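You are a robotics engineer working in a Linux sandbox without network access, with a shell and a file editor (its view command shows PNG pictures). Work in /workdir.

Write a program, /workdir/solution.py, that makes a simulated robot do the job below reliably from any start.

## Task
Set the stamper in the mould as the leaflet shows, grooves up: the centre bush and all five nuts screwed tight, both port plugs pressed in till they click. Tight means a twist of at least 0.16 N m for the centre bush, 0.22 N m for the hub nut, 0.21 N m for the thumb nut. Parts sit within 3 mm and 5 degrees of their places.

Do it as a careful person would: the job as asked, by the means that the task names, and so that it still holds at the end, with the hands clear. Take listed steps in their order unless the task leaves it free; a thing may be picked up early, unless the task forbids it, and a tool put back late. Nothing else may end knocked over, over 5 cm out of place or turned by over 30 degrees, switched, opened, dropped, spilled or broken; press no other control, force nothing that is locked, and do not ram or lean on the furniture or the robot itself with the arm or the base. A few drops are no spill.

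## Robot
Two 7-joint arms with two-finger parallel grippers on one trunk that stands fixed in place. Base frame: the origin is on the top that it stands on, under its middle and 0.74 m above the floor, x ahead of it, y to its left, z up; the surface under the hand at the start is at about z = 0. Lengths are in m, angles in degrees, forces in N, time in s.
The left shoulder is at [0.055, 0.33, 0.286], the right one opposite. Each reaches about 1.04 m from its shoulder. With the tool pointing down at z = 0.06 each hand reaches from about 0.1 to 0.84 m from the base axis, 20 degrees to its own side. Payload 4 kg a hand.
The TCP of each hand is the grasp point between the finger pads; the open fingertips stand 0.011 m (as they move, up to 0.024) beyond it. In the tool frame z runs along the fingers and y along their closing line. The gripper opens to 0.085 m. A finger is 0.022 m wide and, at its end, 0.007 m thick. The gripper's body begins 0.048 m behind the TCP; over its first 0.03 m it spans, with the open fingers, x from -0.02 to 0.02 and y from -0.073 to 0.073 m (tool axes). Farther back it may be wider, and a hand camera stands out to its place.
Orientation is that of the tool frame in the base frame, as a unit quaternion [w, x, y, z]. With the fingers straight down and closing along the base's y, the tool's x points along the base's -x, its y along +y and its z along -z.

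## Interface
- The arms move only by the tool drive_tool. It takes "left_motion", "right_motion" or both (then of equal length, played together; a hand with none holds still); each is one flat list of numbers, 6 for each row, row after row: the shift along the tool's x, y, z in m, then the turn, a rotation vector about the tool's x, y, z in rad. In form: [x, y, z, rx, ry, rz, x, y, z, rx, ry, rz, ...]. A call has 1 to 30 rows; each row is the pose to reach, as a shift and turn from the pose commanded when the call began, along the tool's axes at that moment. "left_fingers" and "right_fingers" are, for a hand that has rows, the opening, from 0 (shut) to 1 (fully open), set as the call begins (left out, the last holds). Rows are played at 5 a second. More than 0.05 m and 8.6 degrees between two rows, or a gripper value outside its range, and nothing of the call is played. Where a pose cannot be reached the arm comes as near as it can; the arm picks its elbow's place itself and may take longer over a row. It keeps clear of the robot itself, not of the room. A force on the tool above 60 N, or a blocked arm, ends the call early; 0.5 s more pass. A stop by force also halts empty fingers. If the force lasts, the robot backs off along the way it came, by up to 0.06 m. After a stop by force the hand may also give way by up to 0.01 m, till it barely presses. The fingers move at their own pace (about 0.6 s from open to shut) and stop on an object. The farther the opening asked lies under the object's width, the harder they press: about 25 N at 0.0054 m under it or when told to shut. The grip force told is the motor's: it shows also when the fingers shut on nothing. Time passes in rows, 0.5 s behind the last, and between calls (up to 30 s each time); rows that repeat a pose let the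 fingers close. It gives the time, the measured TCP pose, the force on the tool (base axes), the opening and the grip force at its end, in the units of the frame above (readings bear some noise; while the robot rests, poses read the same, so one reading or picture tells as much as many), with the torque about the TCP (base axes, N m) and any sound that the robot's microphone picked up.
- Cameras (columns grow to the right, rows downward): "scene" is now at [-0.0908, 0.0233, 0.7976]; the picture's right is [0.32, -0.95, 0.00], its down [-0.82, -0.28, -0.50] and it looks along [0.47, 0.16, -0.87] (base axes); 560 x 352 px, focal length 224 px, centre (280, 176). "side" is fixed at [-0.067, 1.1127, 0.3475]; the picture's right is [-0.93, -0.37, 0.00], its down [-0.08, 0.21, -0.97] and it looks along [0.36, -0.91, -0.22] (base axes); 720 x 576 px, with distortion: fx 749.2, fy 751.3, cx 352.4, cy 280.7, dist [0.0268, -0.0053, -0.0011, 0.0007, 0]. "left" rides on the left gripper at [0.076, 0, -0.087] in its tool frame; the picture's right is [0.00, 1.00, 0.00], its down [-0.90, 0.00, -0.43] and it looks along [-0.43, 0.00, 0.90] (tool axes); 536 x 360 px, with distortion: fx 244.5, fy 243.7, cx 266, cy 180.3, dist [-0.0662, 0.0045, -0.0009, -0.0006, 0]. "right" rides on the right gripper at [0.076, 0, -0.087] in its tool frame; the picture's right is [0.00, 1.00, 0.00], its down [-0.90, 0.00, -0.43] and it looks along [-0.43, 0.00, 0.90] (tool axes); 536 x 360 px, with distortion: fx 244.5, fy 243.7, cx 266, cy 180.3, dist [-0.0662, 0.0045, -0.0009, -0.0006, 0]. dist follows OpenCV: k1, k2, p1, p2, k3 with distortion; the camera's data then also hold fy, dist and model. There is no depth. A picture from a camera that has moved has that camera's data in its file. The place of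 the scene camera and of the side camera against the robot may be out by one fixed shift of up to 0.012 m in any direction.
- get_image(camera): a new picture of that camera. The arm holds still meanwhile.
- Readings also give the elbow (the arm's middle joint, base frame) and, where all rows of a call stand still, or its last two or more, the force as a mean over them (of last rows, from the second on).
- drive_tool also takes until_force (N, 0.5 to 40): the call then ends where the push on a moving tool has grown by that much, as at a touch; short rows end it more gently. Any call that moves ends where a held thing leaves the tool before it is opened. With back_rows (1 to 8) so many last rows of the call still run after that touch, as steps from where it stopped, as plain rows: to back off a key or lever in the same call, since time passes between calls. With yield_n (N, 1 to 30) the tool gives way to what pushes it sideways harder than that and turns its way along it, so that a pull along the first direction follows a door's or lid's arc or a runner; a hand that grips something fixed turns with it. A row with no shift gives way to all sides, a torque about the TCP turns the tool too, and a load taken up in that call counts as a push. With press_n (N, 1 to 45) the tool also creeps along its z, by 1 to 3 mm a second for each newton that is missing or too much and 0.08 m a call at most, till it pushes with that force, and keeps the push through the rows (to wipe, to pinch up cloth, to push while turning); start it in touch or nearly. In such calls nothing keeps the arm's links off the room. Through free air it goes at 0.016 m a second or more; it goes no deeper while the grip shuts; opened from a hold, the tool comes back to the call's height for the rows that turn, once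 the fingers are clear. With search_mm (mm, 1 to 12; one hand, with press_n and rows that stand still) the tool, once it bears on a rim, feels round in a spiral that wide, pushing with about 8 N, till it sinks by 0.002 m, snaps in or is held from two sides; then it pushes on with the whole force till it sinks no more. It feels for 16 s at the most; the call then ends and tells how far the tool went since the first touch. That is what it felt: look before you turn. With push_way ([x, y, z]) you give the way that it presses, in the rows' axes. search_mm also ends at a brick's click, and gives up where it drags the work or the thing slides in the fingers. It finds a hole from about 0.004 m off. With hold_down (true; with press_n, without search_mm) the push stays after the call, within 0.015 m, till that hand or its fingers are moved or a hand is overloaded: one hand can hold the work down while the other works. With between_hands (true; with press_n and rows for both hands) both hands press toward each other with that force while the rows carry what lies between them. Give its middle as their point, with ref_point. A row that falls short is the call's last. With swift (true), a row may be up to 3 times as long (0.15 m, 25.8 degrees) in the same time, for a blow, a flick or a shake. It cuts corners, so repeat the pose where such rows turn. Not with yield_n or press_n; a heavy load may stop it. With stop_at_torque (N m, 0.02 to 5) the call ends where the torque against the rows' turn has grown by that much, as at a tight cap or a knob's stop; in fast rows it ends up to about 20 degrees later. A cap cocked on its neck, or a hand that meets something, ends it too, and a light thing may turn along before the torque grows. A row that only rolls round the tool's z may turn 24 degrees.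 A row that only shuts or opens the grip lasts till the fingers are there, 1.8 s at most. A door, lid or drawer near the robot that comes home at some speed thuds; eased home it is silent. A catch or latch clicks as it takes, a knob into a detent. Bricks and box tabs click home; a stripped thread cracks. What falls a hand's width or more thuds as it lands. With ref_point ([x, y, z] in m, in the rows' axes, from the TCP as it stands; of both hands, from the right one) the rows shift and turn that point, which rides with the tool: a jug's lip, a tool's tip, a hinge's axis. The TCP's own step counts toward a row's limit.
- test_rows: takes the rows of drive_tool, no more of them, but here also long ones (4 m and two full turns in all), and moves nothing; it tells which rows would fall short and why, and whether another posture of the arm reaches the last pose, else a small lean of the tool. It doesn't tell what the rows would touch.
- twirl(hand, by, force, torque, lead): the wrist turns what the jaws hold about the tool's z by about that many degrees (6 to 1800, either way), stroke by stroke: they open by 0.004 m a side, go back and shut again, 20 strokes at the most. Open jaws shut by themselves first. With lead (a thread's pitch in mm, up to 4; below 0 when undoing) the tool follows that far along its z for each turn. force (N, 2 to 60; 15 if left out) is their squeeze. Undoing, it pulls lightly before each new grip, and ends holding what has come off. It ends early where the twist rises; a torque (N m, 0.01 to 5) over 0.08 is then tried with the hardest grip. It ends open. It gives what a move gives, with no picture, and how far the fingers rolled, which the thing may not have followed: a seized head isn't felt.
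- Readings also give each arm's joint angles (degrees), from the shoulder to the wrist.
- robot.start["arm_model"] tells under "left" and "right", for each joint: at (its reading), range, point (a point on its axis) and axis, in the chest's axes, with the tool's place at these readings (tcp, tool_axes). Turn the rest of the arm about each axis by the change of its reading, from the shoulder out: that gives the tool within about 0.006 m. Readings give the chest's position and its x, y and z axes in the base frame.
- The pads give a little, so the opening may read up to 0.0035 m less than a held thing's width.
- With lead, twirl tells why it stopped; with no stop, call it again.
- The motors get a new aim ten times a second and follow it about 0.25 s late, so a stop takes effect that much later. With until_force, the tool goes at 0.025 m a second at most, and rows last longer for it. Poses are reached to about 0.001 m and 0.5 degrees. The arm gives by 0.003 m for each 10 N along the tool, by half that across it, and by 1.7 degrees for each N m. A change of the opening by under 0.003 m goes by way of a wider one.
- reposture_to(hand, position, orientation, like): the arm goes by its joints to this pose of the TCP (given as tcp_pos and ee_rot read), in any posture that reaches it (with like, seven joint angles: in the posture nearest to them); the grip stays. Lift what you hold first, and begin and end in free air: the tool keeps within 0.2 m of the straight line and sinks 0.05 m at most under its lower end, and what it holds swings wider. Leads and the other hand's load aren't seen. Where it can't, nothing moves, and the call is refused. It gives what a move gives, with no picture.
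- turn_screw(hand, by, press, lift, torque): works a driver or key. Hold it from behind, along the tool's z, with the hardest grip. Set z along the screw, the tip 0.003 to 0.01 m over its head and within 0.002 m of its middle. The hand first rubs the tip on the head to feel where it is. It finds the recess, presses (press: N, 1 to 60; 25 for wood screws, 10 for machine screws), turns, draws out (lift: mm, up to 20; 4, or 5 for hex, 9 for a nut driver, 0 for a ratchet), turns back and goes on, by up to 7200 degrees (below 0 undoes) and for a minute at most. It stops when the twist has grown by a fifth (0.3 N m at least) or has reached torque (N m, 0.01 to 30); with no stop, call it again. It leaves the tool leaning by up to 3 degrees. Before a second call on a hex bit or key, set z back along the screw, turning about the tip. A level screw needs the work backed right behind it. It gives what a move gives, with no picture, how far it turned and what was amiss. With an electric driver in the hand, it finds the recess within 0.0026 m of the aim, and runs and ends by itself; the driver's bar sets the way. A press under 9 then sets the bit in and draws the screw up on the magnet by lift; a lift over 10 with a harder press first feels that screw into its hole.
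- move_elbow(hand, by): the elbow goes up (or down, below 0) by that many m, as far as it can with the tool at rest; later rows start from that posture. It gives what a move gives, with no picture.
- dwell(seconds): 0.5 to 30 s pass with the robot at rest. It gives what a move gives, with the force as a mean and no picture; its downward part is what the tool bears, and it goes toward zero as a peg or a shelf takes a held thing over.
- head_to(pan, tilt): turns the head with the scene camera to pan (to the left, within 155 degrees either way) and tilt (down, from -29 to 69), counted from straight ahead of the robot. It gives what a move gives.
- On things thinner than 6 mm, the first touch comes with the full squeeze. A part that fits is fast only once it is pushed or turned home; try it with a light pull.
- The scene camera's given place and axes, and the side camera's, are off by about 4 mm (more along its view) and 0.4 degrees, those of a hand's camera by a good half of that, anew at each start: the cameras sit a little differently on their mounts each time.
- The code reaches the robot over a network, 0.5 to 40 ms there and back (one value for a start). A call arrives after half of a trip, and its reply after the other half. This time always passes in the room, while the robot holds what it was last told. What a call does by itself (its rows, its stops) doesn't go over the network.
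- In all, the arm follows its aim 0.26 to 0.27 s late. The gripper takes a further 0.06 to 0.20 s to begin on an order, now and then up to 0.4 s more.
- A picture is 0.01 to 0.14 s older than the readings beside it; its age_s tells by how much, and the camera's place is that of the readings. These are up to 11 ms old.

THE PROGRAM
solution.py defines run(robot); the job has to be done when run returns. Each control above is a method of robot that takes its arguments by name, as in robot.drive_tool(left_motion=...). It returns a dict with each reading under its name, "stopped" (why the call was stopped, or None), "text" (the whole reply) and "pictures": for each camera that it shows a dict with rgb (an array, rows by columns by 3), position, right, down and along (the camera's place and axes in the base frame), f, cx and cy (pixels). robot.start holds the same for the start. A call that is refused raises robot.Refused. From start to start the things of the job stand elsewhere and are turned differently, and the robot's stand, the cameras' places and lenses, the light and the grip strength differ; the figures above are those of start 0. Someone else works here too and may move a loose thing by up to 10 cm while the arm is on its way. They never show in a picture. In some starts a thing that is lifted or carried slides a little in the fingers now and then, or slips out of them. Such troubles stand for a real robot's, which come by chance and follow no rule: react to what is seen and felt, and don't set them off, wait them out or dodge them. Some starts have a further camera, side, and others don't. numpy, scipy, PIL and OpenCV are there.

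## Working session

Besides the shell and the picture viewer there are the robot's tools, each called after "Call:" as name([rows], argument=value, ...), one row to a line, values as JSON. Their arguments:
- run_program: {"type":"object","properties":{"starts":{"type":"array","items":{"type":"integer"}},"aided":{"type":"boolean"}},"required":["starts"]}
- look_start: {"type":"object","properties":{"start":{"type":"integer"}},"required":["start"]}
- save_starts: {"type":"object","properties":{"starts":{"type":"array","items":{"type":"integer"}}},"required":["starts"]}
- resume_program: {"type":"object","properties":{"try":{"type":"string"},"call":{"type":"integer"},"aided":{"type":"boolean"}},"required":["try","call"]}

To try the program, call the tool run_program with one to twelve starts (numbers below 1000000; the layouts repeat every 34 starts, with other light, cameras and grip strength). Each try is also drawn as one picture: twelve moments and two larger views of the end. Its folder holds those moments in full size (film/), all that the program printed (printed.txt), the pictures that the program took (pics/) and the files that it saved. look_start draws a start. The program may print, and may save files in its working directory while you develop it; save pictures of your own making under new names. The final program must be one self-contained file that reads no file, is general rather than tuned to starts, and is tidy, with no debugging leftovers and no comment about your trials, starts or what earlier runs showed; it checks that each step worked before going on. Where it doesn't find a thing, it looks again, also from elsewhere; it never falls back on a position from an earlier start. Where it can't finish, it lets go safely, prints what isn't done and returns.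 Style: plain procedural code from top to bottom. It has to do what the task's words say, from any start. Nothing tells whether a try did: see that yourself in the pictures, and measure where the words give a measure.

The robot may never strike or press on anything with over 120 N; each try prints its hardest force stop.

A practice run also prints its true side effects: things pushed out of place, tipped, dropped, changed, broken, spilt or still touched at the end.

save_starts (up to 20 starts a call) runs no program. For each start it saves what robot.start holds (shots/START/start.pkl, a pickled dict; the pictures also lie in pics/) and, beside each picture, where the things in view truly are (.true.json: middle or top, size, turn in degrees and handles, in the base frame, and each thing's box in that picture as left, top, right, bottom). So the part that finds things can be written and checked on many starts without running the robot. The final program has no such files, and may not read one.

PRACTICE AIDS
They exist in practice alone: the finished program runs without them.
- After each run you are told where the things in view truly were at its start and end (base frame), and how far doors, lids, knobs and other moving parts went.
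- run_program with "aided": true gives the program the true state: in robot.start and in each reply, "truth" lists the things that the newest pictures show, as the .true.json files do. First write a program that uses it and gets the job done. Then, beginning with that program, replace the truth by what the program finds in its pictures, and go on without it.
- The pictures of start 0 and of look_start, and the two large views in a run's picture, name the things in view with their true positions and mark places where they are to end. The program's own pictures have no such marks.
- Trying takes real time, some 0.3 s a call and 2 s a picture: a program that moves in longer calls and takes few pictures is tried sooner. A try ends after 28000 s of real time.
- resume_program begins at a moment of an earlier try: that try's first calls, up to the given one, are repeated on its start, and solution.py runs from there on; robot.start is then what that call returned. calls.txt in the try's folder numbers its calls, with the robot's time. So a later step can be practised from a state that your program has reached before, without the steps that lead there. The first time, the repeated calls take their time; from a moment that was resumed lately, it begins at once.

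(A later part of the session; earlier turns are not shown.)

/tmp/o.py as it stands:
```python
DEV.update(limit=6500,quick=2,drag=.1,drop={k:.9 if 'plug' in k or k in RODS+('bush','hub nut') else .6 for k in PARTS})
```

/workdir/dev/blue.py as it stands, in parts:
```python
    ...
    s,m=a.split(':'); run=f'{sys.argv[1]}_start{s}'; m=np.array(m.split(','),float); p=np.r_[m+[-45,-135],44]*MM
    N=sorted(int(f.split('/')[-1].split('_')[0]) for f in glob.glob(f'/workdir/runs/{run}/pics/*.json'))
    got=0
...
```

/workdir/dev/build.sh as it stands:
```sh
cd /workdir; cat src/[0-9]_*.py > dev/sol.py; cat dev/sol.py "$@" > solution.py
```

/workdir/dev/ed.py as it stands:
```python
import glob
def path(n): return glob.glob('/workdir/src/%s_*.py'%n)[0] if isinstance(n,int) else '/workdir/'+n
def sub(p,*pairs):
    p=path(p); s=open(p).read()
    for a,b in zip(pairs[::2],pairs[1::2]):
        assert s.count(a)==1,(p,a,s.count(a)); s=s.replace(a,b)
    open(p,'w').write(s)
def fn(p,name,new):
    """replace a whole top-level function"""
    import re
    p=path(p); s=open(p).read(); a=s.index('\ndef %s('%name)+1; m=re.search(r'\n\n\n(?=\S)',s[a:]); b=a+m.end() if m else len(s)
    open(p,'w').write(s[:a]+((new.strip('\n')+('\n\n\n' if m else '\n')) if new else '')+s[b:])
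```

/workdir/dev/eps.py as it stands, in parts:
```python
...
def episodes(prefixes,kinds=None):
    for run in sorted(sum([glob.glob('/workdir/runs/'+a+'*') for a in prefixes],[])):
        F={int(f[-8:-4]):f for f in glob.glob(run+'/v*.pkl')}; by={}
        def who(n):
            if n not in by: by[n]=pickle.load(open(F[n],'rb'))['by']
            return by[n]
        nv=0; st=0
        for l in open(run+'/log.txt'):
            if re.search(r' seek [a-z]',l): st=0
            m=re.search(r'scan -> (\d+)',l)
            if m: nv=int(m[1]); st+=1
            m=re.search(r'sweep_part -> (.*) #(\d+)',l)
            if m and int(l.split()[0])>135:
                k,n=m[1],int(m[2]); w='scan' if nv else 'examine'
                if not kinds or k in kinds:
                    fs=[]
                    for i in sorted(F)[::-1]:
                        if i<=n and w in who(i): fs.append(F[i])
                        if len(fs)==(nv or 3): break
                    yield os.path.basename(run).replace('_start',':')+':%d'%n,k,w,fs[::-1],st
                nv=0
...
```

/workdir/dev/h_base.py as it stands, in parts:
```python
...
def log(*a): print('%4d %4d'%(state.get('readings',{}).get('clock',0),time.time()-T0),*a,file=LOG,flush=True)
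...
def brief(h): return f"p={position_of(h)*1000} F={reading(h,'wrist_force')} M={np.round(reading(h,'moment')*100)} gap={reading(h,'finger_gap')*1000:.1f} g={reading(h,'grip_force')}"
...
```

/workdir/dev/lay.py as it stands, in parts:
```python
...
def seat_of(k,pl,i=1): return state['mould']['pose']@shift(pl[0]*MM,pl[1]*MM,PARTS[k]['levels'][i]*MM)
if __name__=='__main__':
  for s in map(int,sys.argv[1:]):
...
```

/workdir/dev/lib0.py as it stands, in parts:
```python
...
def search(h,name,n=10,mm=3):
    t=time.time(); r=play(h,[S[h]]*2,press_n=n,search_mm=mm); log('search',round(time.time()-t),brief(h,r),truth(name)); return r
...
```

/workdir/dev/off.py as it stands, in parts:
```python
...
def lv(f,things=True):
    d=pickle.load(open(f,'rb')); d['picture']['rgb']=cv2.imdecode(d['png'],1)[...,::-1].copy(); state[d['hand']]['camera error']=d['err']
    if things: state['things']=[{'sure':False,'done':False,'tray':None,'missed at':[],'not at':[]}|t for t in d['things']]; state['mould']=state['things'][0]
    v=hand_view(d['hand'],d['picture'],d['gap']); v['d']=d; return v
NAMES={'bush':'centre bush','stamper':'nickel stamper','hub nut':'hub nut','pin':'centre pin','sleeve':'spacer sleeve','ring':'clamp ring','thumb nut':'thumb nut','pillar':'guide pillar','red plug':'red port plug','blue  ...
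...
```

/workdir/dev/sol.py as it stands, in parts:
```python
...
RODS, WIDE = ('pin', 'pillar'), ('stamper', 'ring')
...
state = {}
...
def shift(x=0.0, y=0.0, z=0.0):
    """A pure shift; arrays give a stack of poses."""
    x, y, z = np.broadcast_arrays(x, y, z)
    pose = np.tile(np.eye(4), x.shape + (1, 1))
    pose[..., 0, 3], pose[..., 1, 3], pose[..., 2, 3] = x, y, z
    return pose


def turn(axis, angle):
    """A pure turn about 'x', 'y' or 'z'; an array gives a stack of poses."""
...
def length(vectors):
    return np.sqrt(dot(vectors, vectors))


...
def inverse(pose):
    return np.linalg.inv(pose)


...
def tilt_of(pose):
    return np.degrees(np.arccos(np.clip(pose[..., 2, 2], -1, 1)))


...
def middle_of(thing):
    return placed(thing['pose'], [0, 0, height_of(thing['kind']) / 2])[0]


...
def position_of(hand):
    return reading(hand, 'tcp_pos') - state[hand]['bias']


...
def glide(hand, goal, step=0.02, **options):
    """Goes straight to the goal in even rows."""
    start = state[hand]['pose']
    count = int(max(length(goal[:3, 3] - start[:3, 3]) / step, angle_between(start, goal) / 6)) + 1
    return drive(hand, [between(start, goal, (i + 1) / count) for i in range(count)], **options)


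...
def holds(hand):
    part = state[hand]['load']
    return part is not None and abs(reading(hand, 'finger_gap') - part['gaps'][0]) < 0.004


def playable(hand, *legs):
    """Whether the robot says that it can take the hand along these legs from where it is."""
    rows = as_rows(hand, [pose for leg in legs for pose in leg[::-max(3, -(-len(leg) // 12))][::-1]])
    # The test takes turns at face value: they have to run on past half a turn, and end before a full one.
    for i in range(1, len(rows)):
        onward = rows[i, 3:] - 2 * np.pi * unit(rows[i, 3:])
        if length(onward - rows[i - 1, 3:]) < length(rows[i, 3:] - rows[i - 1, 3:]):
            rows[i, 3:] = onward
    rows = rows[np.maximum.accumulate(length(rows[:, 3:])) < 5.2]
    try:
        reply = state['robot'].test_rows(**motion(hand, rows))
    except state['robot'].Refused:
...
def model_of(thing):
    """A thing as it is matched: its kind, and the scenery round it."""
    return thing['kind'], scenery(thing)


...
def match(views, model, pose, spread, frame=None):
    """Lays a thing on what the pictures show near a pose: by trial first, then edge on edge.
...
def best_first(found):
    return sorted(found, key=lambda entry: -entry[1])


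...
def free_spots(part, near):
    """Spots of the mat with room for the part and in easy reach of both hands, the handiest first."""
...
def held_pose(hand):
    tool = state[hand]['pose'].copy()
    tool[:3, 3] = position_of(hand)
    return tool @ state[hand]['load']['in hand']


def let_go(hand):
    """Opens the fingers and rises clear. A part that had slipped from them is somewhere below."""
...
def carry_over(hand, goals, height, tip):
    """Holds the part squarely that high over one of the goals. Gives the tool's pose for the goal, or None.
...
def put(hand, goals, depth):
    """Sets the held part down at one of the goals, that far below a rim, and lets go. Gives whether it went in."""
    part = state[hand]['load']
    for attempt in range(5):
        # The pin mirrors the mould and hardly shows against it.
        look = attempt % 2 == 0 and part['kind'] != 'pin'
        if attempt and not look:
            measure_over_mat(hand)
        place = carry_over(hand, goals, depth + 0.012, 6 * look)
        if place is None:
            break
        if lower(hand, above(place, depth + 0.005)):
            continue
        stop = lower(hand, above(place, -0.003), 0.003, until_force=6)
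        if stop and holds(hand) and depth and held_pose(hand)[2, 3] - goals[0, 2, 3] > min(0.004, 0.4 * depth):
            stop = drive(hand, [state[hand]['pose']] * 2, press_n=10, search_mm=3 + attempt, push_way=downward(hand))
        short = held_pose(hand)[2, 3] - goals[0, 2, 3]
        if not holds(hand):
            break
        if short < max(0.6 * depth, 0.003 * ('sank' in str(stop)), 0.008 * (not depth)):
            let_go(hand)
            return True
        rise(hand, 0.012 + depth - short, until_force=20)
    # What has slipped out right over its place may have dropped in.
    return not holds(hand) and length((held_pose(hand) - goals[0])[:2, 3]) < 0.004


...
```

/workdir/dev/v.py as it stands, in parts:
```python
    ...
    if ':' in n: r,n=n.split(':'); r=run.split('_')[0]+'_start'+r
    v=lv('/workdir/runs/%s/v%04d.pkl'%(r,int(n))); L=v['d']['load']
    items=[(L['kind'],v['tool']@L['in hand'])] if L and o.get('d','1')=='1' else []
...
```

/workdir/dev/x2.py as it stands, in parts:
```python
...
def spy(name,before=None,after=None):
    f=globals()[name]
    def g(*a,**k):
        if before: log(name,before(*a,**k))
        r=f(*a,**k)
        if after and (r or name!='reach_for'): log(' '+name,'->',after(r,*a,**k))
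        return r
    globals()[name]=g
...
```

View /tmp/m.png

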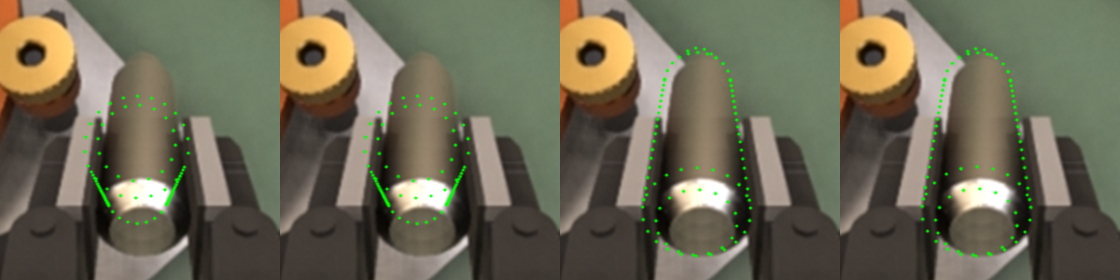

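```bash
cd /workdir/dev; cat > t20.py <<'E'
from off import *
import re
def wide(v,part,P0):
    frame=v['tool']@shift(z=.012); m=model_of(part)
    return best_first(match([v],m,frame@turn('y',a)@inverse(frame)@P0,(3,0,3,0,8,0),frame) for a in (-50,-33,-16,16,33,50))[0]
def err(T,k,P):
    c=middle_of(dict(kind=k,pose=P)); T=[t for t in T if t['name']==NAMES[k]]
    if not T: return 'n/a'
    t=min(T,key=lambda t:length(t['centre']-c)); return f"{length(c-t['centre'])*1000:.0f}mm {tilt_of(P):.0f}/{t['tilt']}"
if __name__=='__main__':
  for run in sorted(sum([glob.glob('/workdir/runs/'+a+'*') for a in sys.argv[1:]],[])):
    for l in open(run+'/log.txt'):
        m=re.search(r'measure_grip #(\d+) (-?[\d.]+) .*?tilt (\d+)(?:/(\d+))?',l)
        if not m: continue
        off=m[4] and abs(int(m[3])-int(m[4]))>8 and abs(180-int(m[3])-int(m[4]))>8
        if float(m[2])>.57 and not off: continue
        v=lv(run+'/v%04d.pkl'%int(m[1])); part=v['d']['load']; k=part['kind']; P0=v['tool']@part['in hand']
        if k in WIDE and not off: continue
        tip=2 if 'pick_up' in v['d']['by'] else 6
        P,s=match([v],model_of(part),P0,(1.2,0,2,0,tip,0),v['tool']@shift(z=.012)); W,w=wide(v,part,P0)
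        T=v['d']['truth']
        print(run[-12:].replace('_start',':'),m[1],k,tip,'gap%.0f'%(v['d']['gap']*1e3),'%.2f'%s,err(T,k,P),'| %.2f'%w,err(T,k,W),'WIDE' if w>s+.05 and w>.35 else '','OFF' if off else '',flush=True)
E
(python3 t20.py 026 029 > /tmp/a.txt & python3 t20.py 027 030 > /tmp/b.txt; wait); cat /tmp/a.txt /tmp/b.txt | wc -l; grep -h -E "WIDE|OFF" /tmp/a.txt /tmp/b.txt
```

```text
114
/026:70 753 pillar 2 gap22 0.26 1mm 89/90 | 0.42 25mm 162/90 WIDE 
/026:70 850 pillar 6 gap0 0.20 29mm 98/90 | 0.37 36mm 125/90 WIDE 
/026:70 1053 blue plug 6 gap22 0.51 n/a | 0.57 n/a WIDE 
/026:75 824 pillar 2 gap22 0.35 23mm 2/0 | 0.63 31mm 42/0 WIDE 
/026:75 827 pillar 6 gap23 0.16 21mm 8/11 | 0.54 30mm 44/11 WIDE 
/026:76 297 pin 2 gap7 0.54 2mm 65/115 | 0.61 28mm 117/115 WIDE 
029:108 583 blue plug 6 gap22 0.44 n/a | 0.61 n/a WIDE 
029:117 477 pillar 2 gap22 0.55 1mm 0/0 | 0.60 2mm 1/0 WIDE 
029:119 467 pillar 2 gap22 0.48 1mm 0/0 | 0.56 6mm 3/0 WIDE 
029:119 524 red plug 6 gap22 0.51 2mm 1/1 | 0.72 4mm 1/1 WIDE 
029:120 468 pillar 6 gap22 0.56 1mm 1/1 | 0.63 3mm 4/1 WIDE 
029:120 484 pillar 6 gap21 0.50 1mm 0/1 | 0.59 3mm 3/1 WIDE 
029:121 474 pillar 6 gap22 0.57 1mm 1/1 | 0.64 2mm 3/1 WIDE 
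029:122 655 blue plug 6 gap21 0.45 n/a | 0.51 n/a WIDE 
029:123 604 pillar 6 gap21 0.22 35mm 10/43 | 0.41 25mm 58/43 WIDE OFF
029:123 717 blue plug 6 gap21 0.50 n/a | 0.64 n/a WIDE 
/027:78 900 pillar 2 gap22 0.58 1mm 0/0 | 0.65 3mm 1/0 WIDE 
/027:78 903 pillar 6 gap22 0.54 2mm 1/1 | 0.60 3mm 1/1 WIDE 
/027:78 915 pillar 2 gap22 0.51 1mm 0/0 | 0.58 4mm 5/0 WIDE 
/027:78 918 pillar 6 gap22 0.54 1mm 0/0 | 0.61 2mm 1/0 WIDE 
/027:78 1005 red plug 6 gap22 0.56 2mm 4/3 | 0.68 3mm 28/3 WIDE 
/027:80 354 pin 2 gap7 0.42 2mm 89/90 | 0.58 19mm 59/90 WIDE 
/027:80 1229 pillar 6 gap22 0.34 1mm 0/2 | 0.43 5mm 7/2 WIDE 
/027:82 409 pin 2 gap7 0.46 1mm 86/90 | 0.53 4mm 74/90 WIDE 
/027:82 789 thumb nut 6 gap27 0.79 2mm 81/90 | 0.78 1mm 90/90  OFF
/027:82 795 thumb nut 6 gap27 0.77 2mm 90/99 | 0.79 2mm 90/99  OFF
/027:82 895 pillar 2 gap22 0.62 3mm 0/0 | 0.69 4mm 1/0 WIDE 
/027:83 362 pin 2 gap7 0.55 8mm 68/68 | 0.63 8mm 67/68 WIDE 
/027:83 393 pin 2 gap7 -0.04 1mm 66/116 | 0.43 2mm 64/116 WIDE 
/027:83 982 pillar 2 gap22 0.36 1mm 90/90 | 0.41 1mm 90/90 WIDE 
/027:85 437 pin 2 gap6 0.66 4mm 81/90 | 0.69 5mm 75/90  OFF
/027:85 493 pin 2 gap7 0.51 2mm 90/90 | 0.60 6mm 79/90 WIDE 
/027:86 871 pillar 2 gap22 0.55 1mm 0/0 | 0.62 4mm 2/0 WIDE 
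/027:86 973 pillar 6 gap22 0.35 1mm 2/5 | 0.45 1mm 6/5 WIDE 
/027:86 982 pillar 6 gap22 0.35 2mm 7/10 | 0.44 6mm 21/10 WIDE 
/027:86 1062 pillar 2 gap22 0.43 4mm 87/89 | 0.61 12mm 71/89 WIDE 
/027:87 1407 blue plug 2 gap22 0.68 n/a | 0.78 n/a WIDE 
030:124 397 pin 2 gap7 0.42 2mm 66/114 | 0.49 24mm 10/114 WIDE 
030:124 1071 red plug 6 gap22 0.51 1mm 1/1 | 0.66 5mm 1/1 WIDE 
030:124 1150 blue plug 2 gap22 0.40 n/a | 0.69 n/a WIDE 
030:125 331 pin 2 gap7 0.37 1mm 90/90 | 0.45 18mm 52/90 WIDE 
030:125 827 pillar 6 gap22 0.53 2mm 2/2 | 0.58 3mm 4/2 WIDE 
030:125 875 pillar 2 gap22 0.53 2mm 90/90 | 0.58 3mm 90/90 WIDE 
030:125 907 red plug 6 gap22 0.51 1mm 2/1 | 0.63 8mm 42/1 WIDE 
030:127 389 pin 2 gap7 0.51 1mm 90/90 | 0.64 4mm 83/90 WIDE 
030:127 563 sleeve 6 gap17 0.65 5mm 0/11 | 0.70 7mm 13/11 WIDE OFF
030:127 578 sleeve 6 gap17 0.76 4mm 11/2 | 0.81 3mm 12/2  OFF
030:127 584 sleeve 6 gap17 0.97 5mm 1/10 | 0.97 5mm 1/10  OFF
030:127 587 sleeve 6 gap17 0.94 6mm 10/19 | 0.94 6mm 10/19  OFF
030:127 599 sleeve 6 gap17 0.68 4mm 0/9 | 0.73 1mm 10/9  OFF
030:131 297 pin 2 gap7 0.49 5mm 89/90 | 0.59 11mm 104/90 WIDE 
030:131 939 red plug 6 gap22 0.57 2mm 1/2 | 0.63 10mm 45/2 WIDE 
030:131 1005 blue plug 6 gap22 0.48 n/a | 0.54 n/a WIDE 
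030:132 933 red plug 6 gap22 0.53 1mm 1/1 | 0.64 8mm 43/1 WIDE 
030:133 812 pillar 2 gap21 0.58 1mm 0/0 | 0.66 3mm 1/0 WIDE 
030:133 933 pillar 2 gap22 0.50 1mm 89/90 | 0.64 5mm 91/90 WIDE 
030:133 1021 red plug 6 gap21 0.47 2mm 2/1 | 0.59 4mm 30/1 WIDE 
```

```bash
cd /workdir/dev; cat x2.py; sed -n 42,120p h_base.py | cut -c1-260
```

```text
# full job with logging
def terr(k,P):
    if P is None: return 'None'
    if k not in NAMES: return pstr(P)
    c=middle_of(dict(kind=k,pose=P)); t=true_near(k,c)
    return f"c={c*1000} tilt {tilt_of(P):.0f}"+('' if t is None else f"/{t['tilt']} err={(c-t['centre'])*1000}")
import sys
_match=match
def match(views,model,pose,spread,frame=None):
    P,sc=_match(views,model,pose,spread,frame); by=sys._getframe(1).f_code.co_name
    by=by.replace('sight_below','pick_up')
    if by in('pick_up','measure_grip','glance','examine'):
        o=''
        if by=='measure_grip':
            a,b=inverse(frame)@pose,inverse(frame)@P; o=f"d={(middle_of(dict(kind=model[0],pose=b))-middle_of(dict(kind=model[0],pose=a)))*1000} {angle_between(a,b):.1f}deg"
        log(f"  {by} #{DEV['n']} {sc:.2f}",terr(model[0],P),o)
    return P,sc
def spy(name,before=None,after=None):
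    f=globals()[name]
    def g(*a,**k):
        if before: log(name,before(*a,**k))
        r=f(*a,**k)
        if after and (r or name!='reach_for'): log(' '+name,'->',after(r,*a,**k))
        return r
    globals()[name]=g
spy('find_mould',None,lambda r:pstr(state['mould']['pose']))
spy('scan',None,lambda r,s,d,v:f'{len(v)} views')
spy('sweep_part',None,lambda r,v,p,c,rad:f"{p['kind']} #{DEV['n']} "+(terr(p['kind'],r[0][0])+' '+' '.join('%.2f/%.0f/%.0f'%(f,tilt_of(P),length(P[:2,3]-r[0][0][:2,3])*1000) for P,f in r[:5]) if r else 'nothing'))
spy('find_trays',None,lambda r,v:[pstr(t['pose']) for t in state['things'] if t['kind'] in TRAY_SLOTS])
spy('examine',None,lambda r,p,g:f"{r} {terr(p['kind'],p['pose'])}")
spy('seek',lambda p:p['kind'],lambda r,p:r)
spy('reach_for',None,lambda r,p,g,c:f"{r} {to_polar(r,state[r]['pose'])[1:]} cramped={c} span={p['gaps'][0]*1000:.0f} to {g[0,:3,3]*1000}" if r else None)
spy('pick_up',None,lambda r,h,p:f"{r} {brief(h)}")
spy('let_go',lambda h:f"foot={held_pose(h)[2,3]*1000:.1f} {brief(h)}")
spy('drag',lambda p:terr(p['kind'],p['pose']),lambda r,*a:r)
spy('uncover',None,lambda r,*a:r)
spy('put',None,lambda r,*a:r)
spy('screw_tight',None,lambda r,*a:r)
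spy('press_home',None,lambda r,*a:f"{r} clicks {state['clicks']}")
_rise=rise
def rise(hand,by,**k):
    if sys._getframe(1).f_code.co_name in('put','press_home','drag'): log('  before rise',brief(hand))
    return _rise(hand,by,**k)
_install=install
def install(part,place):
    if part['kind'] not in DEV.get('only',PARTS): return
    DEV['tag']=part['kind']; log('=====',part['kind'],place)
    PARTS['thumb nut'].update(thread=(1.25,.21),levels=(83,79,71))
    if DEV.get('quick') and part['kind']=='thumb nut' and not (place==STUDS[1] and state['mould']['pose'][1,3]<-.25): PARTS['thumb nut'].pop('thread',None); PARTS['thumb nut']['levels']=(83,79,79)
    try: _install(part,place)
    except RuntimeError as e:
        log('FAILED',e); part['done']=True
        if 'arm cannot' in str(e) or part['kind'] in ('bush','stamper','hub nut','sleeve','ring'): raise
        if any(state[h]['load'] for h in HANDS): raise

_drive=drive; RNG=np.random.default_rng()
def drive(hand,poses,gap=None,**o):
    L=state[hand]['load']
    if L and sys._getframe(1).f_code.co_name=='travel' and len(poses)>5:
        L['tried']=L.get('tried',0)+1
        if RNG.random()<DEV.get('drop',{}).get(L['kind'],0)+1-L['tried']:
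            k=RNG.integers(2,len(poses)-1); s=_drive(hand,poses[:k])
            if s: return s
            L['dropped']=1; log('DROP',L['kind'],held_pose(hand)[:3,3]*1000); _drive(hand,poses[k:k+3],L['gaps'][0]+(.03 if L['kind']=='ring' else .008)); rise(hand,.06); set_fingers(hand,0)
            return 'the held thing left the tool'
    return _drive(hand,poses,gap,**o)
_move=move
def move(part,goals,depth):
    if part.pop('dropped',0) and RNG.random()<DEV.get('drag',0) and drag(part): part['sure']=False; return None
    return _move(part,goals,depth)
_come_over=come_over
def come_over(part,tips,gap,over):
    global HANDS
    if DEV.get('force') and part['kind']=='thumb nut' and length(tips[:2]-[.278,-.352])<.02: HANDS=DEV.setdefault('forced',(HANDS[RNG.integers(2)],))
    try: r=_come_over(part,tips,gap,over); log('  over',r[0],reading(r[0],'joint angles')); return r
    finally: HANDS=('left','right')
exp=run
def run(robot):
    try: exp(Spy(robot))
    except Exception: log(traceback.format_exc())
    log({k:(v[0],round(v[1])) for k,v in DEV['t'].items()})
```

```bash
cd /workdir; python3 - <<'E'
import sys; sys.path.insert(0,'dev')
from ed import *
sub(5,'''    part = state[hand]['load']
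    for spot in free_spots(part, position_of(hand)):
        spun = turn('z', np.arange(0, 360, 20)) @ shift(*-held_pose(hand)[:3, 3]) @ held_pose(hand)
        if not holds(hand) or carry_over(hand, shift(*spot[:2], 0.03) @ spun, 0.02, 14) is not None:
            return
''','''    part = state[hand]['load']
    tip = 22 if part['kind'] == 'pillar' else 14
    for spot in free_spots(part, position_of(hand)):
        spun = turn('z', np.arange(0, 360, 20)) @ shift(*-held_pose(hand)[:3, 3]) @ held_pose(hand)
        if not holds(hand) or carry_over(hand, shift(*spot[:2], 0.03) @ spun, 0.02, tip) is not None:
            return


def socketed(hand):
    """Whether the held part resists a small step sideways, as it does in a hole."""
    start = state[hand]['pose'].copy()
    stop = glide(hand, start @ shift(y=0.005), 0.0007, until_force=4)
    glide(hand, start, 0.002)
    return bool(stop)
''','''        if short < max(0.6 * depth, 0.003 * ('sank' in str(stop)), 0.008 * (not depth)):
            let_go(hand)
''','''        down = short < max(0.6 * depth, 0.003 * ('sank' in str(stop)), 0.008 * (not depth))
        # A pillar may swing in the fingers by its weight, so far that it comes down beside its hole without a touch.
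        if down and (part['kind'] != 'pillar' or not depth or socketed(hand)):
            let_go(hand)
''')
E
awk 'length>120' src/*.py
cat > dev/x3.py <<'E'
spy('socketed',lambda h:brief(h),lambda r,h:f"{r} {brief(h)}")
_pick_up=pick_up
def pick_up(hand,part):
    r=_pick_up(hand,part)
    if r and not part.get('faked') and RNG.random()<DEV.get('fake',0):
        a=RNG.choice([-45,-38,38,45,25]); part['faked']=1; log('FAKE TIP',a); part['in hand']=shift(z=.012)@turn('y',a)@shift(z=-.012)@part['in hand']
    return r
E
echo "DEV.update(limit=3000,only=['pillar'],fake=.7)" > /tmp/o.py; sh dev/build.sh dev/h_base.py dev/x2.py dev/x3.py /tmp/o.py
```

```text
(no output)
```

Call:
run_program(starts=[100,101,102,103], aided=true)

```text
start 100: the program ran to its end; ended at 254 s after 137 calls; force stops 0; side effects: none; picture: runs/032_start100/film.png
truly, at the start (base frame, m): guide pillar middle [0.228, 0.491, 0.053], turned 84.0 degrees; guide pillar middle [0.221, 0.431, 0.053], turned 84.0 degrees; nickel stamper middle [0.395, 0.343, 0.051], turned 91.0 degrees; centre pin middle [0.215, 0.371, 0.042], turned 84.0 degrees; clamp ring middle [0.376, -0.311, 0.031], turned -87.0 degrees; spacer sleeve middle [0.173, 0.446, 0.042], turned 84.0 degrees; spacer sleeve middle [0.167, 0.397, 0.042], turned 84.0 degrees; spacer sleeve middle [0.162, 0.347, 0.042], turned 84.0 degrees; spacer sleeve middle [0.157, 0.297, 0.042], turned 84.0 degrees; centre bush middle [0.209, 0.301, 0.053], turned 84.0 degrees; hub nut middle [0.211, -0.221, 0.033], turned 93.0 degrees; thumb nut middle [0.16, -0.183, 0.034], turned 88.0 degrees; thumb nut middle [0.158, -0.233, 0.034], turned 88.0 degrees; thumb nut middle [0.156, -0.283, 0.034], turned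 88.0 degrees; thumb nut middle [0.155, -0.333, 0.034], turned 88.0 degrees; red port plug middle [0.172, -0.447, 0.017], turned 175.0 degrees
truly, at the end (base frame, m): guide pillar middle [0.394, 0.165, 0.055], turned 14.0 degrees; guide pillar middle [0.394, -0.104, 0.055], turned 84.0 degrees; nickel stamper middle [0.395, 0.343, 0.051], turned 91.0 degrees; centre pin middle [0.215, 0.371, 0.042], turned 84.0 degrees; clamp ring middle [0.376, -0.311, 0.031], turned -87.0 degrees; spacer sleeve middle [0.173, 0.446, 0.042], turned 84.0 degrees; spacer sleeve middle [0.167, 0.397, 0.042], turned 84.0 degrees; spacer sleeve middle [0.162, 0.347, 0.042], turned 84.0 degrees; spacer sleeve middle [0.157, 0.297, 0.042], turned 84.0 degrees; centre bush middle [0.209, 0.301, 0.053], turned 84.0 degrees; hub nut middle [0.211, -0.221, 0.033], turned 93.0 degrees; thumb nut middle [0.16, -0.183, 0.034], turned 88.0 degrees; thumb nut middle [0.158, -0.233, 0.034], turned 88.0 degrees; thumb nut middle [0.156, -0.283, 0.034], turned 88.0 degrees; thumb nut middle [0.155, -0.333, 0.034], turned 88.0 degrees; red port plug middle [0.172, -0.447, 0.017], turned 175.0 degrees
The stamper is set.

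start 101: the program ran to its end; ended at 823 s after 364 calls; force stops 0; side effects: none; picture: runs/032_start101/film.png
truly, at the start (base frame, m): guide pillar middle [0.212, 0.203, 0.053], turned 82.0 degrees; guide pillar middle [0.203, 0.143, 0.053], turned 82.0 degrees; nickel stamper middle [0.397, 0.187, 0.051], turned 117.0 degrees; centre pin middle [0.195, 0.084, 0.042], turned 82.0 degrees; clamp ring middle [0.442, -0.484, 0.031], turned -91.0 degrees; spacer sleeve middle [0.155, 0.16, 0.042], turned 82.0 degrees; spacer sleeve middle [0.148, 0.111, 0.042], turned 82.0 degrees; spacer sleeve middle [0.141, 0.061, 0.042], turned 82.0 degrees; spacer sleeve middle [0.135, 0.012, 0.042], turned 82.0 degrees; centre bush middle [0.187, 0.014, 0.053], turned 82.0 degrees; hub nut middle [0.255, -0.436, 0.033], turned -11.0 degrees; thumb nut middle [0.205, -0.406, 0.034], turned 90.0 degrees; thumb nut middle [0.205, -0.456, 0.034], turned 90.0 degrees; thumb nut middle [0.205, -0.506, 0.034], turned 90.0 degrees; thumb nut middle [0.204, -0.556, 0.034], turned 90.0 degrees; red port plug middle [0.359, -0.621, 0.017], turned 77.0 degrees
truly, at the end (base frame, m): guide pillar middle [0.444, -0.035, 0.055], turned 14.0 degrees; guide pillar middle [0.444, -0.305, 0.055], turned 178.0 degrees; nickel stamper middle [0.397, 0.187, 0.051], turned 117.0 degrees; centre pin middle [0.195, 0.082, 0.042], turned 82.0 degrees; clamp ring middle [0.442, -0.484, 0.031], turned -91.0 degrees; spacer sleeve middle [0.155, 0.159, 0.042], turned 82.0 degrees; spacer sleeve middle [0.148, 0.109, 0.042], turned 82.0 degrees; spacer sleeve middle [0.141, 0.06, 0.042], turned 82.0 degrees; spacer sleeve middle [0.134, 0.01, 0.042], turned 82.0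 degrees; centre bush middle [0.187, 0.013, 0.053], turned 82.0 degrees; hub nut middle [0.255, -0.436, 0.033], turned -11.0 degrees; thumb nut middle [0.205, -0.406, 0.034], turned 90.0 degrees; thumb nut middle [0.205, -0.456, 0.034], turned 90.0 degrees; thumb nut middle [0.205, -0.506, 0.034], turned 90.0 degrees; thumb nut middle [0.204, -0.556, 0.034], turned 90.0 degrees; red port plug middle [0.359, -0.621, 0.017], turned 77.0 degrees
The stamper is set.

start 102: the program ran to its end; ended at 282 s after 162 calls; force stops 0; side effects: none; picture: runs/032_start102/film.png
truly, at the start (base frame, m): guide pillar middle [0.234, 0.635, 0.053], turned 78.0 degrees; guide pillar middle [0.221, 0.577, 0.053], turned 78.0 degrees; nickel stamper middle [0.434, 0.537, 0.051], turned 85.0 degrees; centre pin middle [0.209, 0.518, 0.042], turned 78.0 degrees; clamp ring middle [0.446, -0.091, 0.031], turned -90.0 degrees; spacer sleeve middle [0.175, 0.597, 0.042], turned 78.0 degrees; spacer sleeve middle [0.164, 0.548, 0.042], turned 78.0 degrees; spacer sleeve middle [0.153, 0.499, 0.042], turned 78.0 degrees; spacer sleeve middle [0.142, 0.451, 0.042], turned 78.0 degrees; centre bush middle [0.189, 0.428, 0.053], turned 146.0 degrees; hub nut middle [0.296, -0.081, 0.033], turned -120.0 degrees; thumb nut middle [0.241, -0.005, 0.034], turned 91.0 degrees; thumb nut middle [0.241, -0.055, 0.034], turned 91.0 degrees; thumb nut middle [0.242, -0.105, 0.034], turned 91.0 degrees; thumb nut middle [0.242, -0.155, 0.034], turned 91.0 degrees; red port plug middle [0.326, -0.235, 0.028], turned 32.0 degrees
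truly, at the end (base frame, m): guide pillar middle [0.444, 0.365, 0.055], turned -102.0 degrees; guide pillar middle [0.443, 0.096, 0.055], turned -6.0 degrees; nickel stamper middle [0.434, 0.537, 0.051], turned 85.0 degrees; centre pin middle [0.208, 0.518, 0.042], turned 78.0 degrees; clamp ring middle [0.446, -0.091, 0.031], turned -90.0 degrees; spacer sleeve middle [0.175, 0.597, 0.042], turned 78.0 degrees; spacer sleeve middle [0.164, 0.548, 0.042], turned 78.0 degrees; spacer sleeve middle [0.153, 0.499, 0.042], turned 78.0 degrees; spacer sleeve middle [0.142, 0.451, 0.042], turned 78.0 degrees; centre bush middle [0.189, 0.428, 0.053], turned 146.0 degrees; hub nut middle [0.296, -0.081, 0.033], turned -120.0 degrees; thumb nut middle [0.241, -0.005, 0.034], turned 91.0 degrees; thumb nut middle [0.241, -0.055, 0.034], turned 91.0 degrees; thumb nut middle [0.242, -0.105, 0.034], turned 91.0 degrees; thumb nut middle [0.242, -0.155, 0.034], turned 91.0 degrees; red port plug middle [0.326, -0.235, 0.028], turned 32.0 degrees
The stamper is set.

start 103: the program ran to its end; ended at 497 s after 273 calls; force stops 0; side effects: none; picture: runs/032_start103/film.png
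truly, at the start (base frame, m): guide pillar middle [0.258, 0.482, 0.053], turned 81.0 degrees; guide pillar middle [0.249, 0.423, 0.053], turned 81.0 degrees; nickel stamper middle [0.421, 0.343, 0.051], turned 87.0 degrees; centre pin middle [0.239, 0.364, 0.042], turned 81.0 degrees; clamp ring middle [0.433, -0.243, 0.031], turned -90.0 degrees; spacer sleeve middle [0.201, 0.441, 0.042], turned 81.0 degrees; spacer sleeve middle [0.193, 0.392, 0.042], turned 81.0 degrees; spacer sleeve middle [0.185, 0.342, 0.042], turned 81.0 degrees; spacer sleeve middle [0.177, 0.293, 0.042], turned 81.0 degrees; centre bush middle [0.236, 0.283, 0.053], turned -11.0 degrees; hub nut middle [0.233, -0.234, 0.033], turned 85.0 degrees; thumb nut middle [0.186, -0.18, 0.034], turned 85.0 degrees; thumb nut middle [0.182, -0.229, 0.034], turned 85.0 degrees; thumb nut middle [0.177, -0.279, 0.034], turned 85.0 degrees; thumb nut middle [0.173, -0.329, 0.034], turned 85.0 degrees; red port plug middle [0.414, -0.421, 0.017], turned -57.0 degrees
truly, at the end (base frame, m): guide pillar middle [0.444, 0.166, 0.055], turned 21.0 degrees; guide pillar middle [0.768, 0.562, 0.011], turned -179.0 degrees; nickel stamper middle [0.421, 0.343, 0.051], turned 87.0 degrees; centre pin middle [0.238, 0.365, 0.042], turned 81.0 degrees; clamp ring middle [0.433, -0.243, 0.031], turned -90.0 degrees; spacer sleeve middle [0.2, 0.441, 0.042], turned 81.0 degrees; spacer sleeve middle [0.192, 0.392, 0.042], turned 81.0 degrees; spacer sleeve middle [0.184, 0.343, 0.042], turned 81.0 degrees; spacer sleeve middle [0.177, 0.293, 0.042], turned 81.0 degrees; centre bush middle [0.236, 0.284, 0.053], turned -11.0 degrees; hub nut middle [0.233, -0.234, 0.033], turned 85.0 degrees; thumb nut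 middle [0.186, -0.18, 0.034], turned 85.0 degrees; thumb nut middle [0.182, -0.229, 0.034], turned 85.0 degrees; thumb nut middle [0.177, -0.279, 0.034], turned 85.0 degrees; thumb nut middle [0.173, -0.329, 0.034], turned 85.0 degrees; red port plug middle [0.414, -0.421, 0.017], turned -57.0 degrees
```

```bash
cd /workdir; for s in 100 101 102 103; do echo "== $s"; sed -n '/=====/,$p' runs/032_start$s/log.txt | grep -v -E "pick_up #|find_trays|scan ->|before rise|examine|seek|pick_up -> True" | sed -E 's/^ *([0-9]+) +[0-9]+ +/\1 /; s/c=\[[^]]*\] //; s/M=\[[^]]*\] //; s/measure_grip/m/; s/stopped in \((left|right) hand\)://; s/ d=\[[^]]*\]//; s/ g=.*//' | cut -c1-100 | head -64; done
```

```text
== 100
117 ===== pillar (85, 135)
149 reach_for -> left [46.6  0.1 13.4 -8.  -0. ] cramped=False span=22 to [393.4 165.5  10. ]
156 m #88 0.50 tilt 1/0 err=[-1.1 -0.9 -0.4] 0.6deg
162 m #91 0.47 tilt 1/1 err=[-1.2 -0.  -1.2] 0.5deg
164 ! #93 stopped in row 11 (left hand): TOUCH
167 socketed p=[394.9 165.3  80.6] F=[ 0.6  0.3 -3.3] gap=21.6
167 ! #94 stopped in row 8 (left hand): TOUCH
171 socketed -> True p=[395.2 165.7  80.7] F=[-1.4 -4.5 -0.3] gap=21.6
171 let_go foot=9.7 p=[395.2 165.7  80.7] F=[-1.4 -4.5 -0.3] gap=21.6
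174 put -> True
174 glance #98 0.82 tilt 0/0 err=[-1.   0.5 -1.8] 
174 ===== pillar (85, -135)
180 reach_for -> left [ 28.5   0.1  -8.5 -16.   -0. ] cramped=False span=22 to [ 393.7 -104.5   10. 
187 m #108 0.63 tilt 0/0 err=[-1.6 -0.2 -0.6] 0.2deg
187 FAKE TIP -38
197 m #112 0.19 tilt 2/38 err=[-0.6 10.9 -2. ] 1.6deg
202 socketed p=[ 394.3 -101.3   79.1] F=[ 0.  -2.1  0. ] gap=21.9
205 socketed -> False p=[ 394.2 -100.2   78.2] F=[-0.9 -1.9 -0.2] gap=21.9
217 m #121 0.74 tilt 40/41 err=[-0.3 -0.1  0.1] 40.3deg
227 m #125 0.67 tilt 0/1 err=[-0.9  0.  -0.2] 0.1deg
238 ! #130 stopped in row 11 (left hand): TOUCH
241 socketed p=[ 396.7 -103.1   81.8] F=[-0.5  0.3 -1.4] gap=21.9
241 ! #131 stopped in row 6 (left hand): TOUCH
244 socketed -> True p=[ 395.9 -102.1   82.4] F=[ 2.1 -6.7 -3.3] gap=21.9
244 let_go foot=11.5 p=[ 395.9 -102.1   82.4] F=[ 2.1 -6.7 -3.3] gap=21.9
247 put -> True
247 glance #135 0.86 tilt 0/0 err=[-0.6 -1.  -2. ] 
253 {'get_image': (38, 26), 'test_rows': (29, 16), 'drive_tool': (62, 126), 'reposture_to': (8, 11)}
== 101
100 ===== pillar (85, 135)
132 reach_for -> right [74.   0.1 26.  -0.  -0. ] cramped=False span=22 to [444.7 -35.3  10. ]
139 m #83 0.57 tilt 0/0 err=[ 1.  -0.7 -0.9] 0.5deg
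139 FAKE TIP -45
150 m #87 0.26 tilt 15/46 err=[-7.3  4.5 -4.6] 14.7deg
155 socketed p=[438.3 -32.1  74.5] F=[ 1.8 -1.  -1.5] gap=21.4
158 socketed -> False p=[437.2 -32.2  74.5] F=[-0.7 -0.6 -2.3] gap=21.4
171 m #98 0.18 tilt 26/57 err=[-12.9  -7.5  -4.1] 26.5deg
181 socketed p=[438.  -31.8  73.5] F=[ 0.1 -0.8 -2.5] gap=21.4
185 socketed -> False p=[438. -32.  74.] F=[-0.1  0.  -2.3] gap=21.4
188 m #108 0.11 tilt 13/59 err=[-11.7   6.8  -4.4] 13.2deg
192 socketed p=[437.1 -30.5  73.6] F=[ 0.1  1.  -3.6] gap=21.4
196 socketed -> False p=[437.  -30.6  73.7] F=[-0.4 -0.2 -1.7] gap=21.4
204 m #116 0.27 tilt 20/59 err=[-9.8 -6.2 -4.8] 20.3deg
215 socketed p=[437.3 -30.9  74.9] F=[-0.5  0.4 -2.3] gap=21.4
218 socketed -> False p=[437.3 -31.1  74.7] F=[-0.9  0.3 -2.9] gap=21.4
221 m #126 0.12 tilt 13/58 err=[-11.6   6.6  -4.4] 12.8deg
226 socketed p=[438.  -30.8  73.9] F=[ 0.  -0.1 -2.5] gap=21.4
229 socketed -> False p=[437.1 -31.   74.1] F=[ 0.1  0.6 -1.3] gap=21.4
231 put -> False
231 put -> False
231 put -> False
231 put -> False
231 put -> False
231 put -> False
231 put -> False
231 put -> False
231 put -> False
231 put -> False
231 put -> False
231 put -> False
231 put -> False
231 put -> False
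231 put -> False
231 put -> False
231 put -> False
231 put -> False
231 put -> False
252 m #134 0.31 tilt 20/59 err=[-8.7 -7.7 -5.5] 19.9deg
255 let_go foot=-2.9 p=[252.9 325.   64.3] F=[ 0.  -0.7 -2.2] gap=21.4
258 put -> True
273 sweep_part -> pillar #147 tilt 89/90 err=[ 1.3 -0.5  0.4] 0.81/89/0 0.80/89/0 0.76/86/0 0.62/90/
279 reach_for -> right [ 83.7   0.1 -42.   39.1   0. ] cramped=False span=22 to [444.7 -35.3  10. ]
285 m #154 0.69 tilt 86/90 err=[ 0.4 -0.2 -1.4] 3.0deg
294 m #158 0.64 tilt 1/4 err=[ 1.  -2.3 -0.1] 1.1deg
296 ! #160 stopped in row 6 (right hand): TOUCH
297 ! #161 the right went: [0.0001, -0.0025, -0.0018]
329 m #167 0.60 tilt 4/6 err=[-0.7 -0.2 -0.5] 4.6deg
331 m #170 0.63 tilt 0/1 err=[-0.7  1.3 -0.6] 1.0deg
344 ! #175 stopped in row 6 (right hand): TOUCH
346 ! #176 the right went: [0.0002, 0.0015, -0.0005]
366 m #181 0.66 tilt 5/7 err=[ 1.5 -0.7  0.3] 4.4deg
369 m #184 0.66 tilt 1/2 err=[ 2.1 -0.8  0.1] 1.1deg
370 ! #186 stopped in row 5 (right hand): TOUCH
372 ! #187 the right went: [0.001, -0.0014, -0.0183] | stopped in row 2 (right hand): SANK =M
377 socketed p=[430.5 -24.   78.7] F=[-0.7  0.2 -0.7] gap=22.1
377 ! #189 stopped in row 4 (right hand): TOUCH
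380 socketed -> True p=[429.2 -25.1  78.9] F=[ 4.4  4.4 -2.7] gap=21.3
380 let_go foot=10.4 p=[429.2 -25.1  78.9] F=[ 4.4  4.4 -2.7] gap=21.3
384 put -> True
384 glance #193 0.73 tilt 0/0 err=[ 0.7 -1.1 -0.6] 
384 ===== pillar (85, -135)
387 reach_for -> right [73.1  0.1 66.9 -0.  -0. ] cramped=False span=22 to [ 444.3 -305.3   10. ]
394 m #200 0.58 tilt 0/1 err=[ 1.1 -0.1  0.2] 0.3deg
== 102
101 ===== pillar (85, 135)
133 reach_for -> left [60.   0.1 30.   0.  -0. ] cramped=False span=22 to [444.2 364.3  10. ]
140 m #83 0.57 tilt 1/0 err=[ 0.5 -0.2 -0.2] 0.4deg
140 FAKE TIP -38
153 m #87 0.24 tilt 9/39 err=[-2.   6.6 -2.4] 9.0deg
155 ! #89 stopped in row 9 (left hand): TOUCH
157 ! #90 the left went: [-0.0004, 0.0005, -0.0326] | stopped in row 2 (left hand): SANK =M
164 socketed p=[441.  373.4  52.9] F=[ 0.4 -0.3  0.8] gap=21.9
164 ! #92 stopped in row 7 (left hand): TOUCH
167 socketed -> True p=[443.3 374.6  52.8] F=[ 0.4  0.2 -0.1] gap=21.9
167 let_go foot=-12.7 p=[443.3 374.6  52.8] F=[ 0.4  0.2 -0.1] gap=21.9
170 put -> True
170 glance #96 0.20 tilt 1/90 err=[-3.8  7.7 16.2] 
185 sweep_part -> pillar #108 tilt 91/90 err=[ 0.4 -0.8 -0.5] 0.86/91/0 0.85/90/0 0.85/90/0 0.84/90/
194 reach_for -> left [ 38.    0.1  71.7 -40.6  -0. ] cramped=False span=22 to [444.2 364.3  10. ]
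200 m #118 0.43 tilt 90/90 err=[ 1.7 -2.3 -0.1] 0.7deg
208 m #122 0.77 tilt 0/0 err=[ 0.6 -0.7 -2.5] 0.0deg
212 socketed p=[444.7 349.5  81.8] F=[-0.3 -0.3 -0.6] gap=21.8
212 ! #125 stopped in row 7 (left hand): TOUCH
215 socketed -> True p=[443.3 349.1  82.1] F=[4.8 1.5 2.3] gap=21.8
215 let_go foot=7.4 p=[443.3 349.1  82.1] F=[4.8 1.5 2.3] gap=21.8
219 put -> True
219 glance #129 0.94 tilt 0/0 err=[-0.1 -1.  -2.2] 
219 ===== pillar (85, -135)
223 reach_for -> left [56.8  0.1 63.2  0.  -0. ] cramped=False span=22 to [443.6  94.3  10. ]
230 m #136 0.52 tilt 0/0 err=[ 0.  -0.8 -0.3] 0.1deg
230 FAKE TIP 45
239 m #140 0.13 tilt 4/45 err=[ 8.6  5.9 -5.5] 4.5deg
241 ! #142 stopped in row 11 (left hand): TOUCH
244 socketed p=[450.8 100.3  80.2] F=[-0.8 -0.3 -1.9] gap=21.5
247 socketed -> False p=[451.  100.9  81. ] F=[-1.   0.1 -2.3] gap=21.5
255 m #148 0.48 tilt 48/48 err=[-0.1 -1.2 -0.2] 47.7deg
260 m #151 0.61 tilt 0/0 err=[-0.6 -0.4 -1.3] 0.2deg
271 socketed p=[444.9  95.1  80.4] F=[-0.2 -0.1  2.1] gap=21.5
271 ! #156 stopped in row 3 (left hand): TOUCH
274 socketed -> True p=[443.7  95.6  80.2] F=[ 3.7 -2.2  3.9] gap=21.5
274 let_go foot=8.7 p=[443.7  95.6  80.2] F=[ 3.7 -2.2  3.9] gap=21.5
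277 put -> True
277 glance #160 0.92 tilt 0/0 err=[ 0.5 -1.7 -1.8] 
282 {'get_image': (45, 30), 'test_rows': (34, 16), 'drive_tool': (76, 139), 'reposture_to': (7, 11)}
== 103
116 ===== pillar (85, 135)
148 reach_for -> left [37.6  0.1 52.4 -0.   0. ] cramped=False span=22 to [443.8 165.9  10. ]
155 m #89 0.53 tilt 0/0 err=[-0.6  0.1 -0.4] 0.2deg
161 m #92 0.59 tilt 0/0 err=[-0.3  0.8 -1. ] 0.2deg
165 socketed p=[443.8 166.1  81.2] F=[-1.5 -1.2  2.2] gap=22.0
165 ! #95 stopped in row 5 (left hand): TOUCH
168 socketed -> True p=[443.1 166.6  81.4] F=[ 0.7 -4.5  4.8] gap=22.0
168 let_go foot=9.4 p=[443.1 166.6  81.4] F=[ 0.7 -4.5  4.8] gap=22.0
171 put -> True
171 glance #99 0.86 tilt 0/0 err=[-1.   0.  -1.5] 
171 ===== pillar (85, -135)
174 reach_for -> left [27.1  0.1  2.9 -8.   0. ] cramped=False span=22 to [ 444.3 -104.1   10. ]
181 m #106 0.57 tilt 1/0 err=[-0.5  0.8 -0.2] 0.7deg
181 ! #108 stopped in row 10 (left hand): the held thing left the tool =M
184 put -> False
184 let_go foot=61.8 p=[348.2 385.2 131.3] F=[-0.6 -0.7 -0.3] gap=0.1
206 sweep_part -> pillar #128 tilt 65/0 err=[-164.9  285.   -29. ] 0.36/65/0 0.35/60/228 0.34/114/15
243 sweep_part -> pillar #149 tilt 90/0 err=[-214.6  353.2  -44. ] 0.40/90/0 0.40/81/445 0.37/90/389
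383 sweep_part -> pillar #241 tilt 87/90 err=[-3.9  2.8 11.1] 0.69/87/0 0.68/90/4 0.66/91/84 0.39/90
439 sweep_part -> pillar #259 tilt 91/90 err=[1.1 0.5 0.5] 0.69/91/0 0.62/90/6 0.61/90/87 0.60/91/87
439 drag tilt 91/90 err=[1.1 0.5 0.5]
484 ! #266 stopped in row 12 (left hand): TOUCH
490 drag -> True
496 Traceback (most recent call last):
  File "solution.py", line 2101, in run
    try: exp(Spy(robot))
         ~~~^^^^^^^^^^^^
  File "solution.py", line 1972, in run
    install(next_part(kind), place)
    ~~~~~~~^^^^^^^^^^^^^^^^^^^^^^^^
  File "solution.py", line 2072, in install
    try: _install(part,place)
         ~~~~~~~~^^^^^^^^^^^^
  File "solution.py", line 1927, in install
                                                         ~~~~^^^^^^
  File "solution.py", line 2044, in g
    r=f(*a,**k)
    ~~~~~~~~~~^^^^^^^
  File "solution.py", line 2044, in g
    r=f(*a,**k)
    found = sweep_large(views, tray, shift(*spots.T), np.arange(0, 360, 6), (5, 5, 0, 0, 0, 3))
  File "solution.py", line 1067, in sweep_large
    for tile in tiles_of(stations[:, :3, 3] * [1, 1, 0.25], 0.12):
                         ~~~~~~~~~~~~~~~~~~~^~~~~~~~~~~~~~
ValueError: operands could not be broadcast together with shapes (441,0,4) (3,) 

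496 {'get_image': (86, 54), 'reposture_to': (17, 31), 'test_rows': (69, 44), 'drive_tool': (101, 207
```

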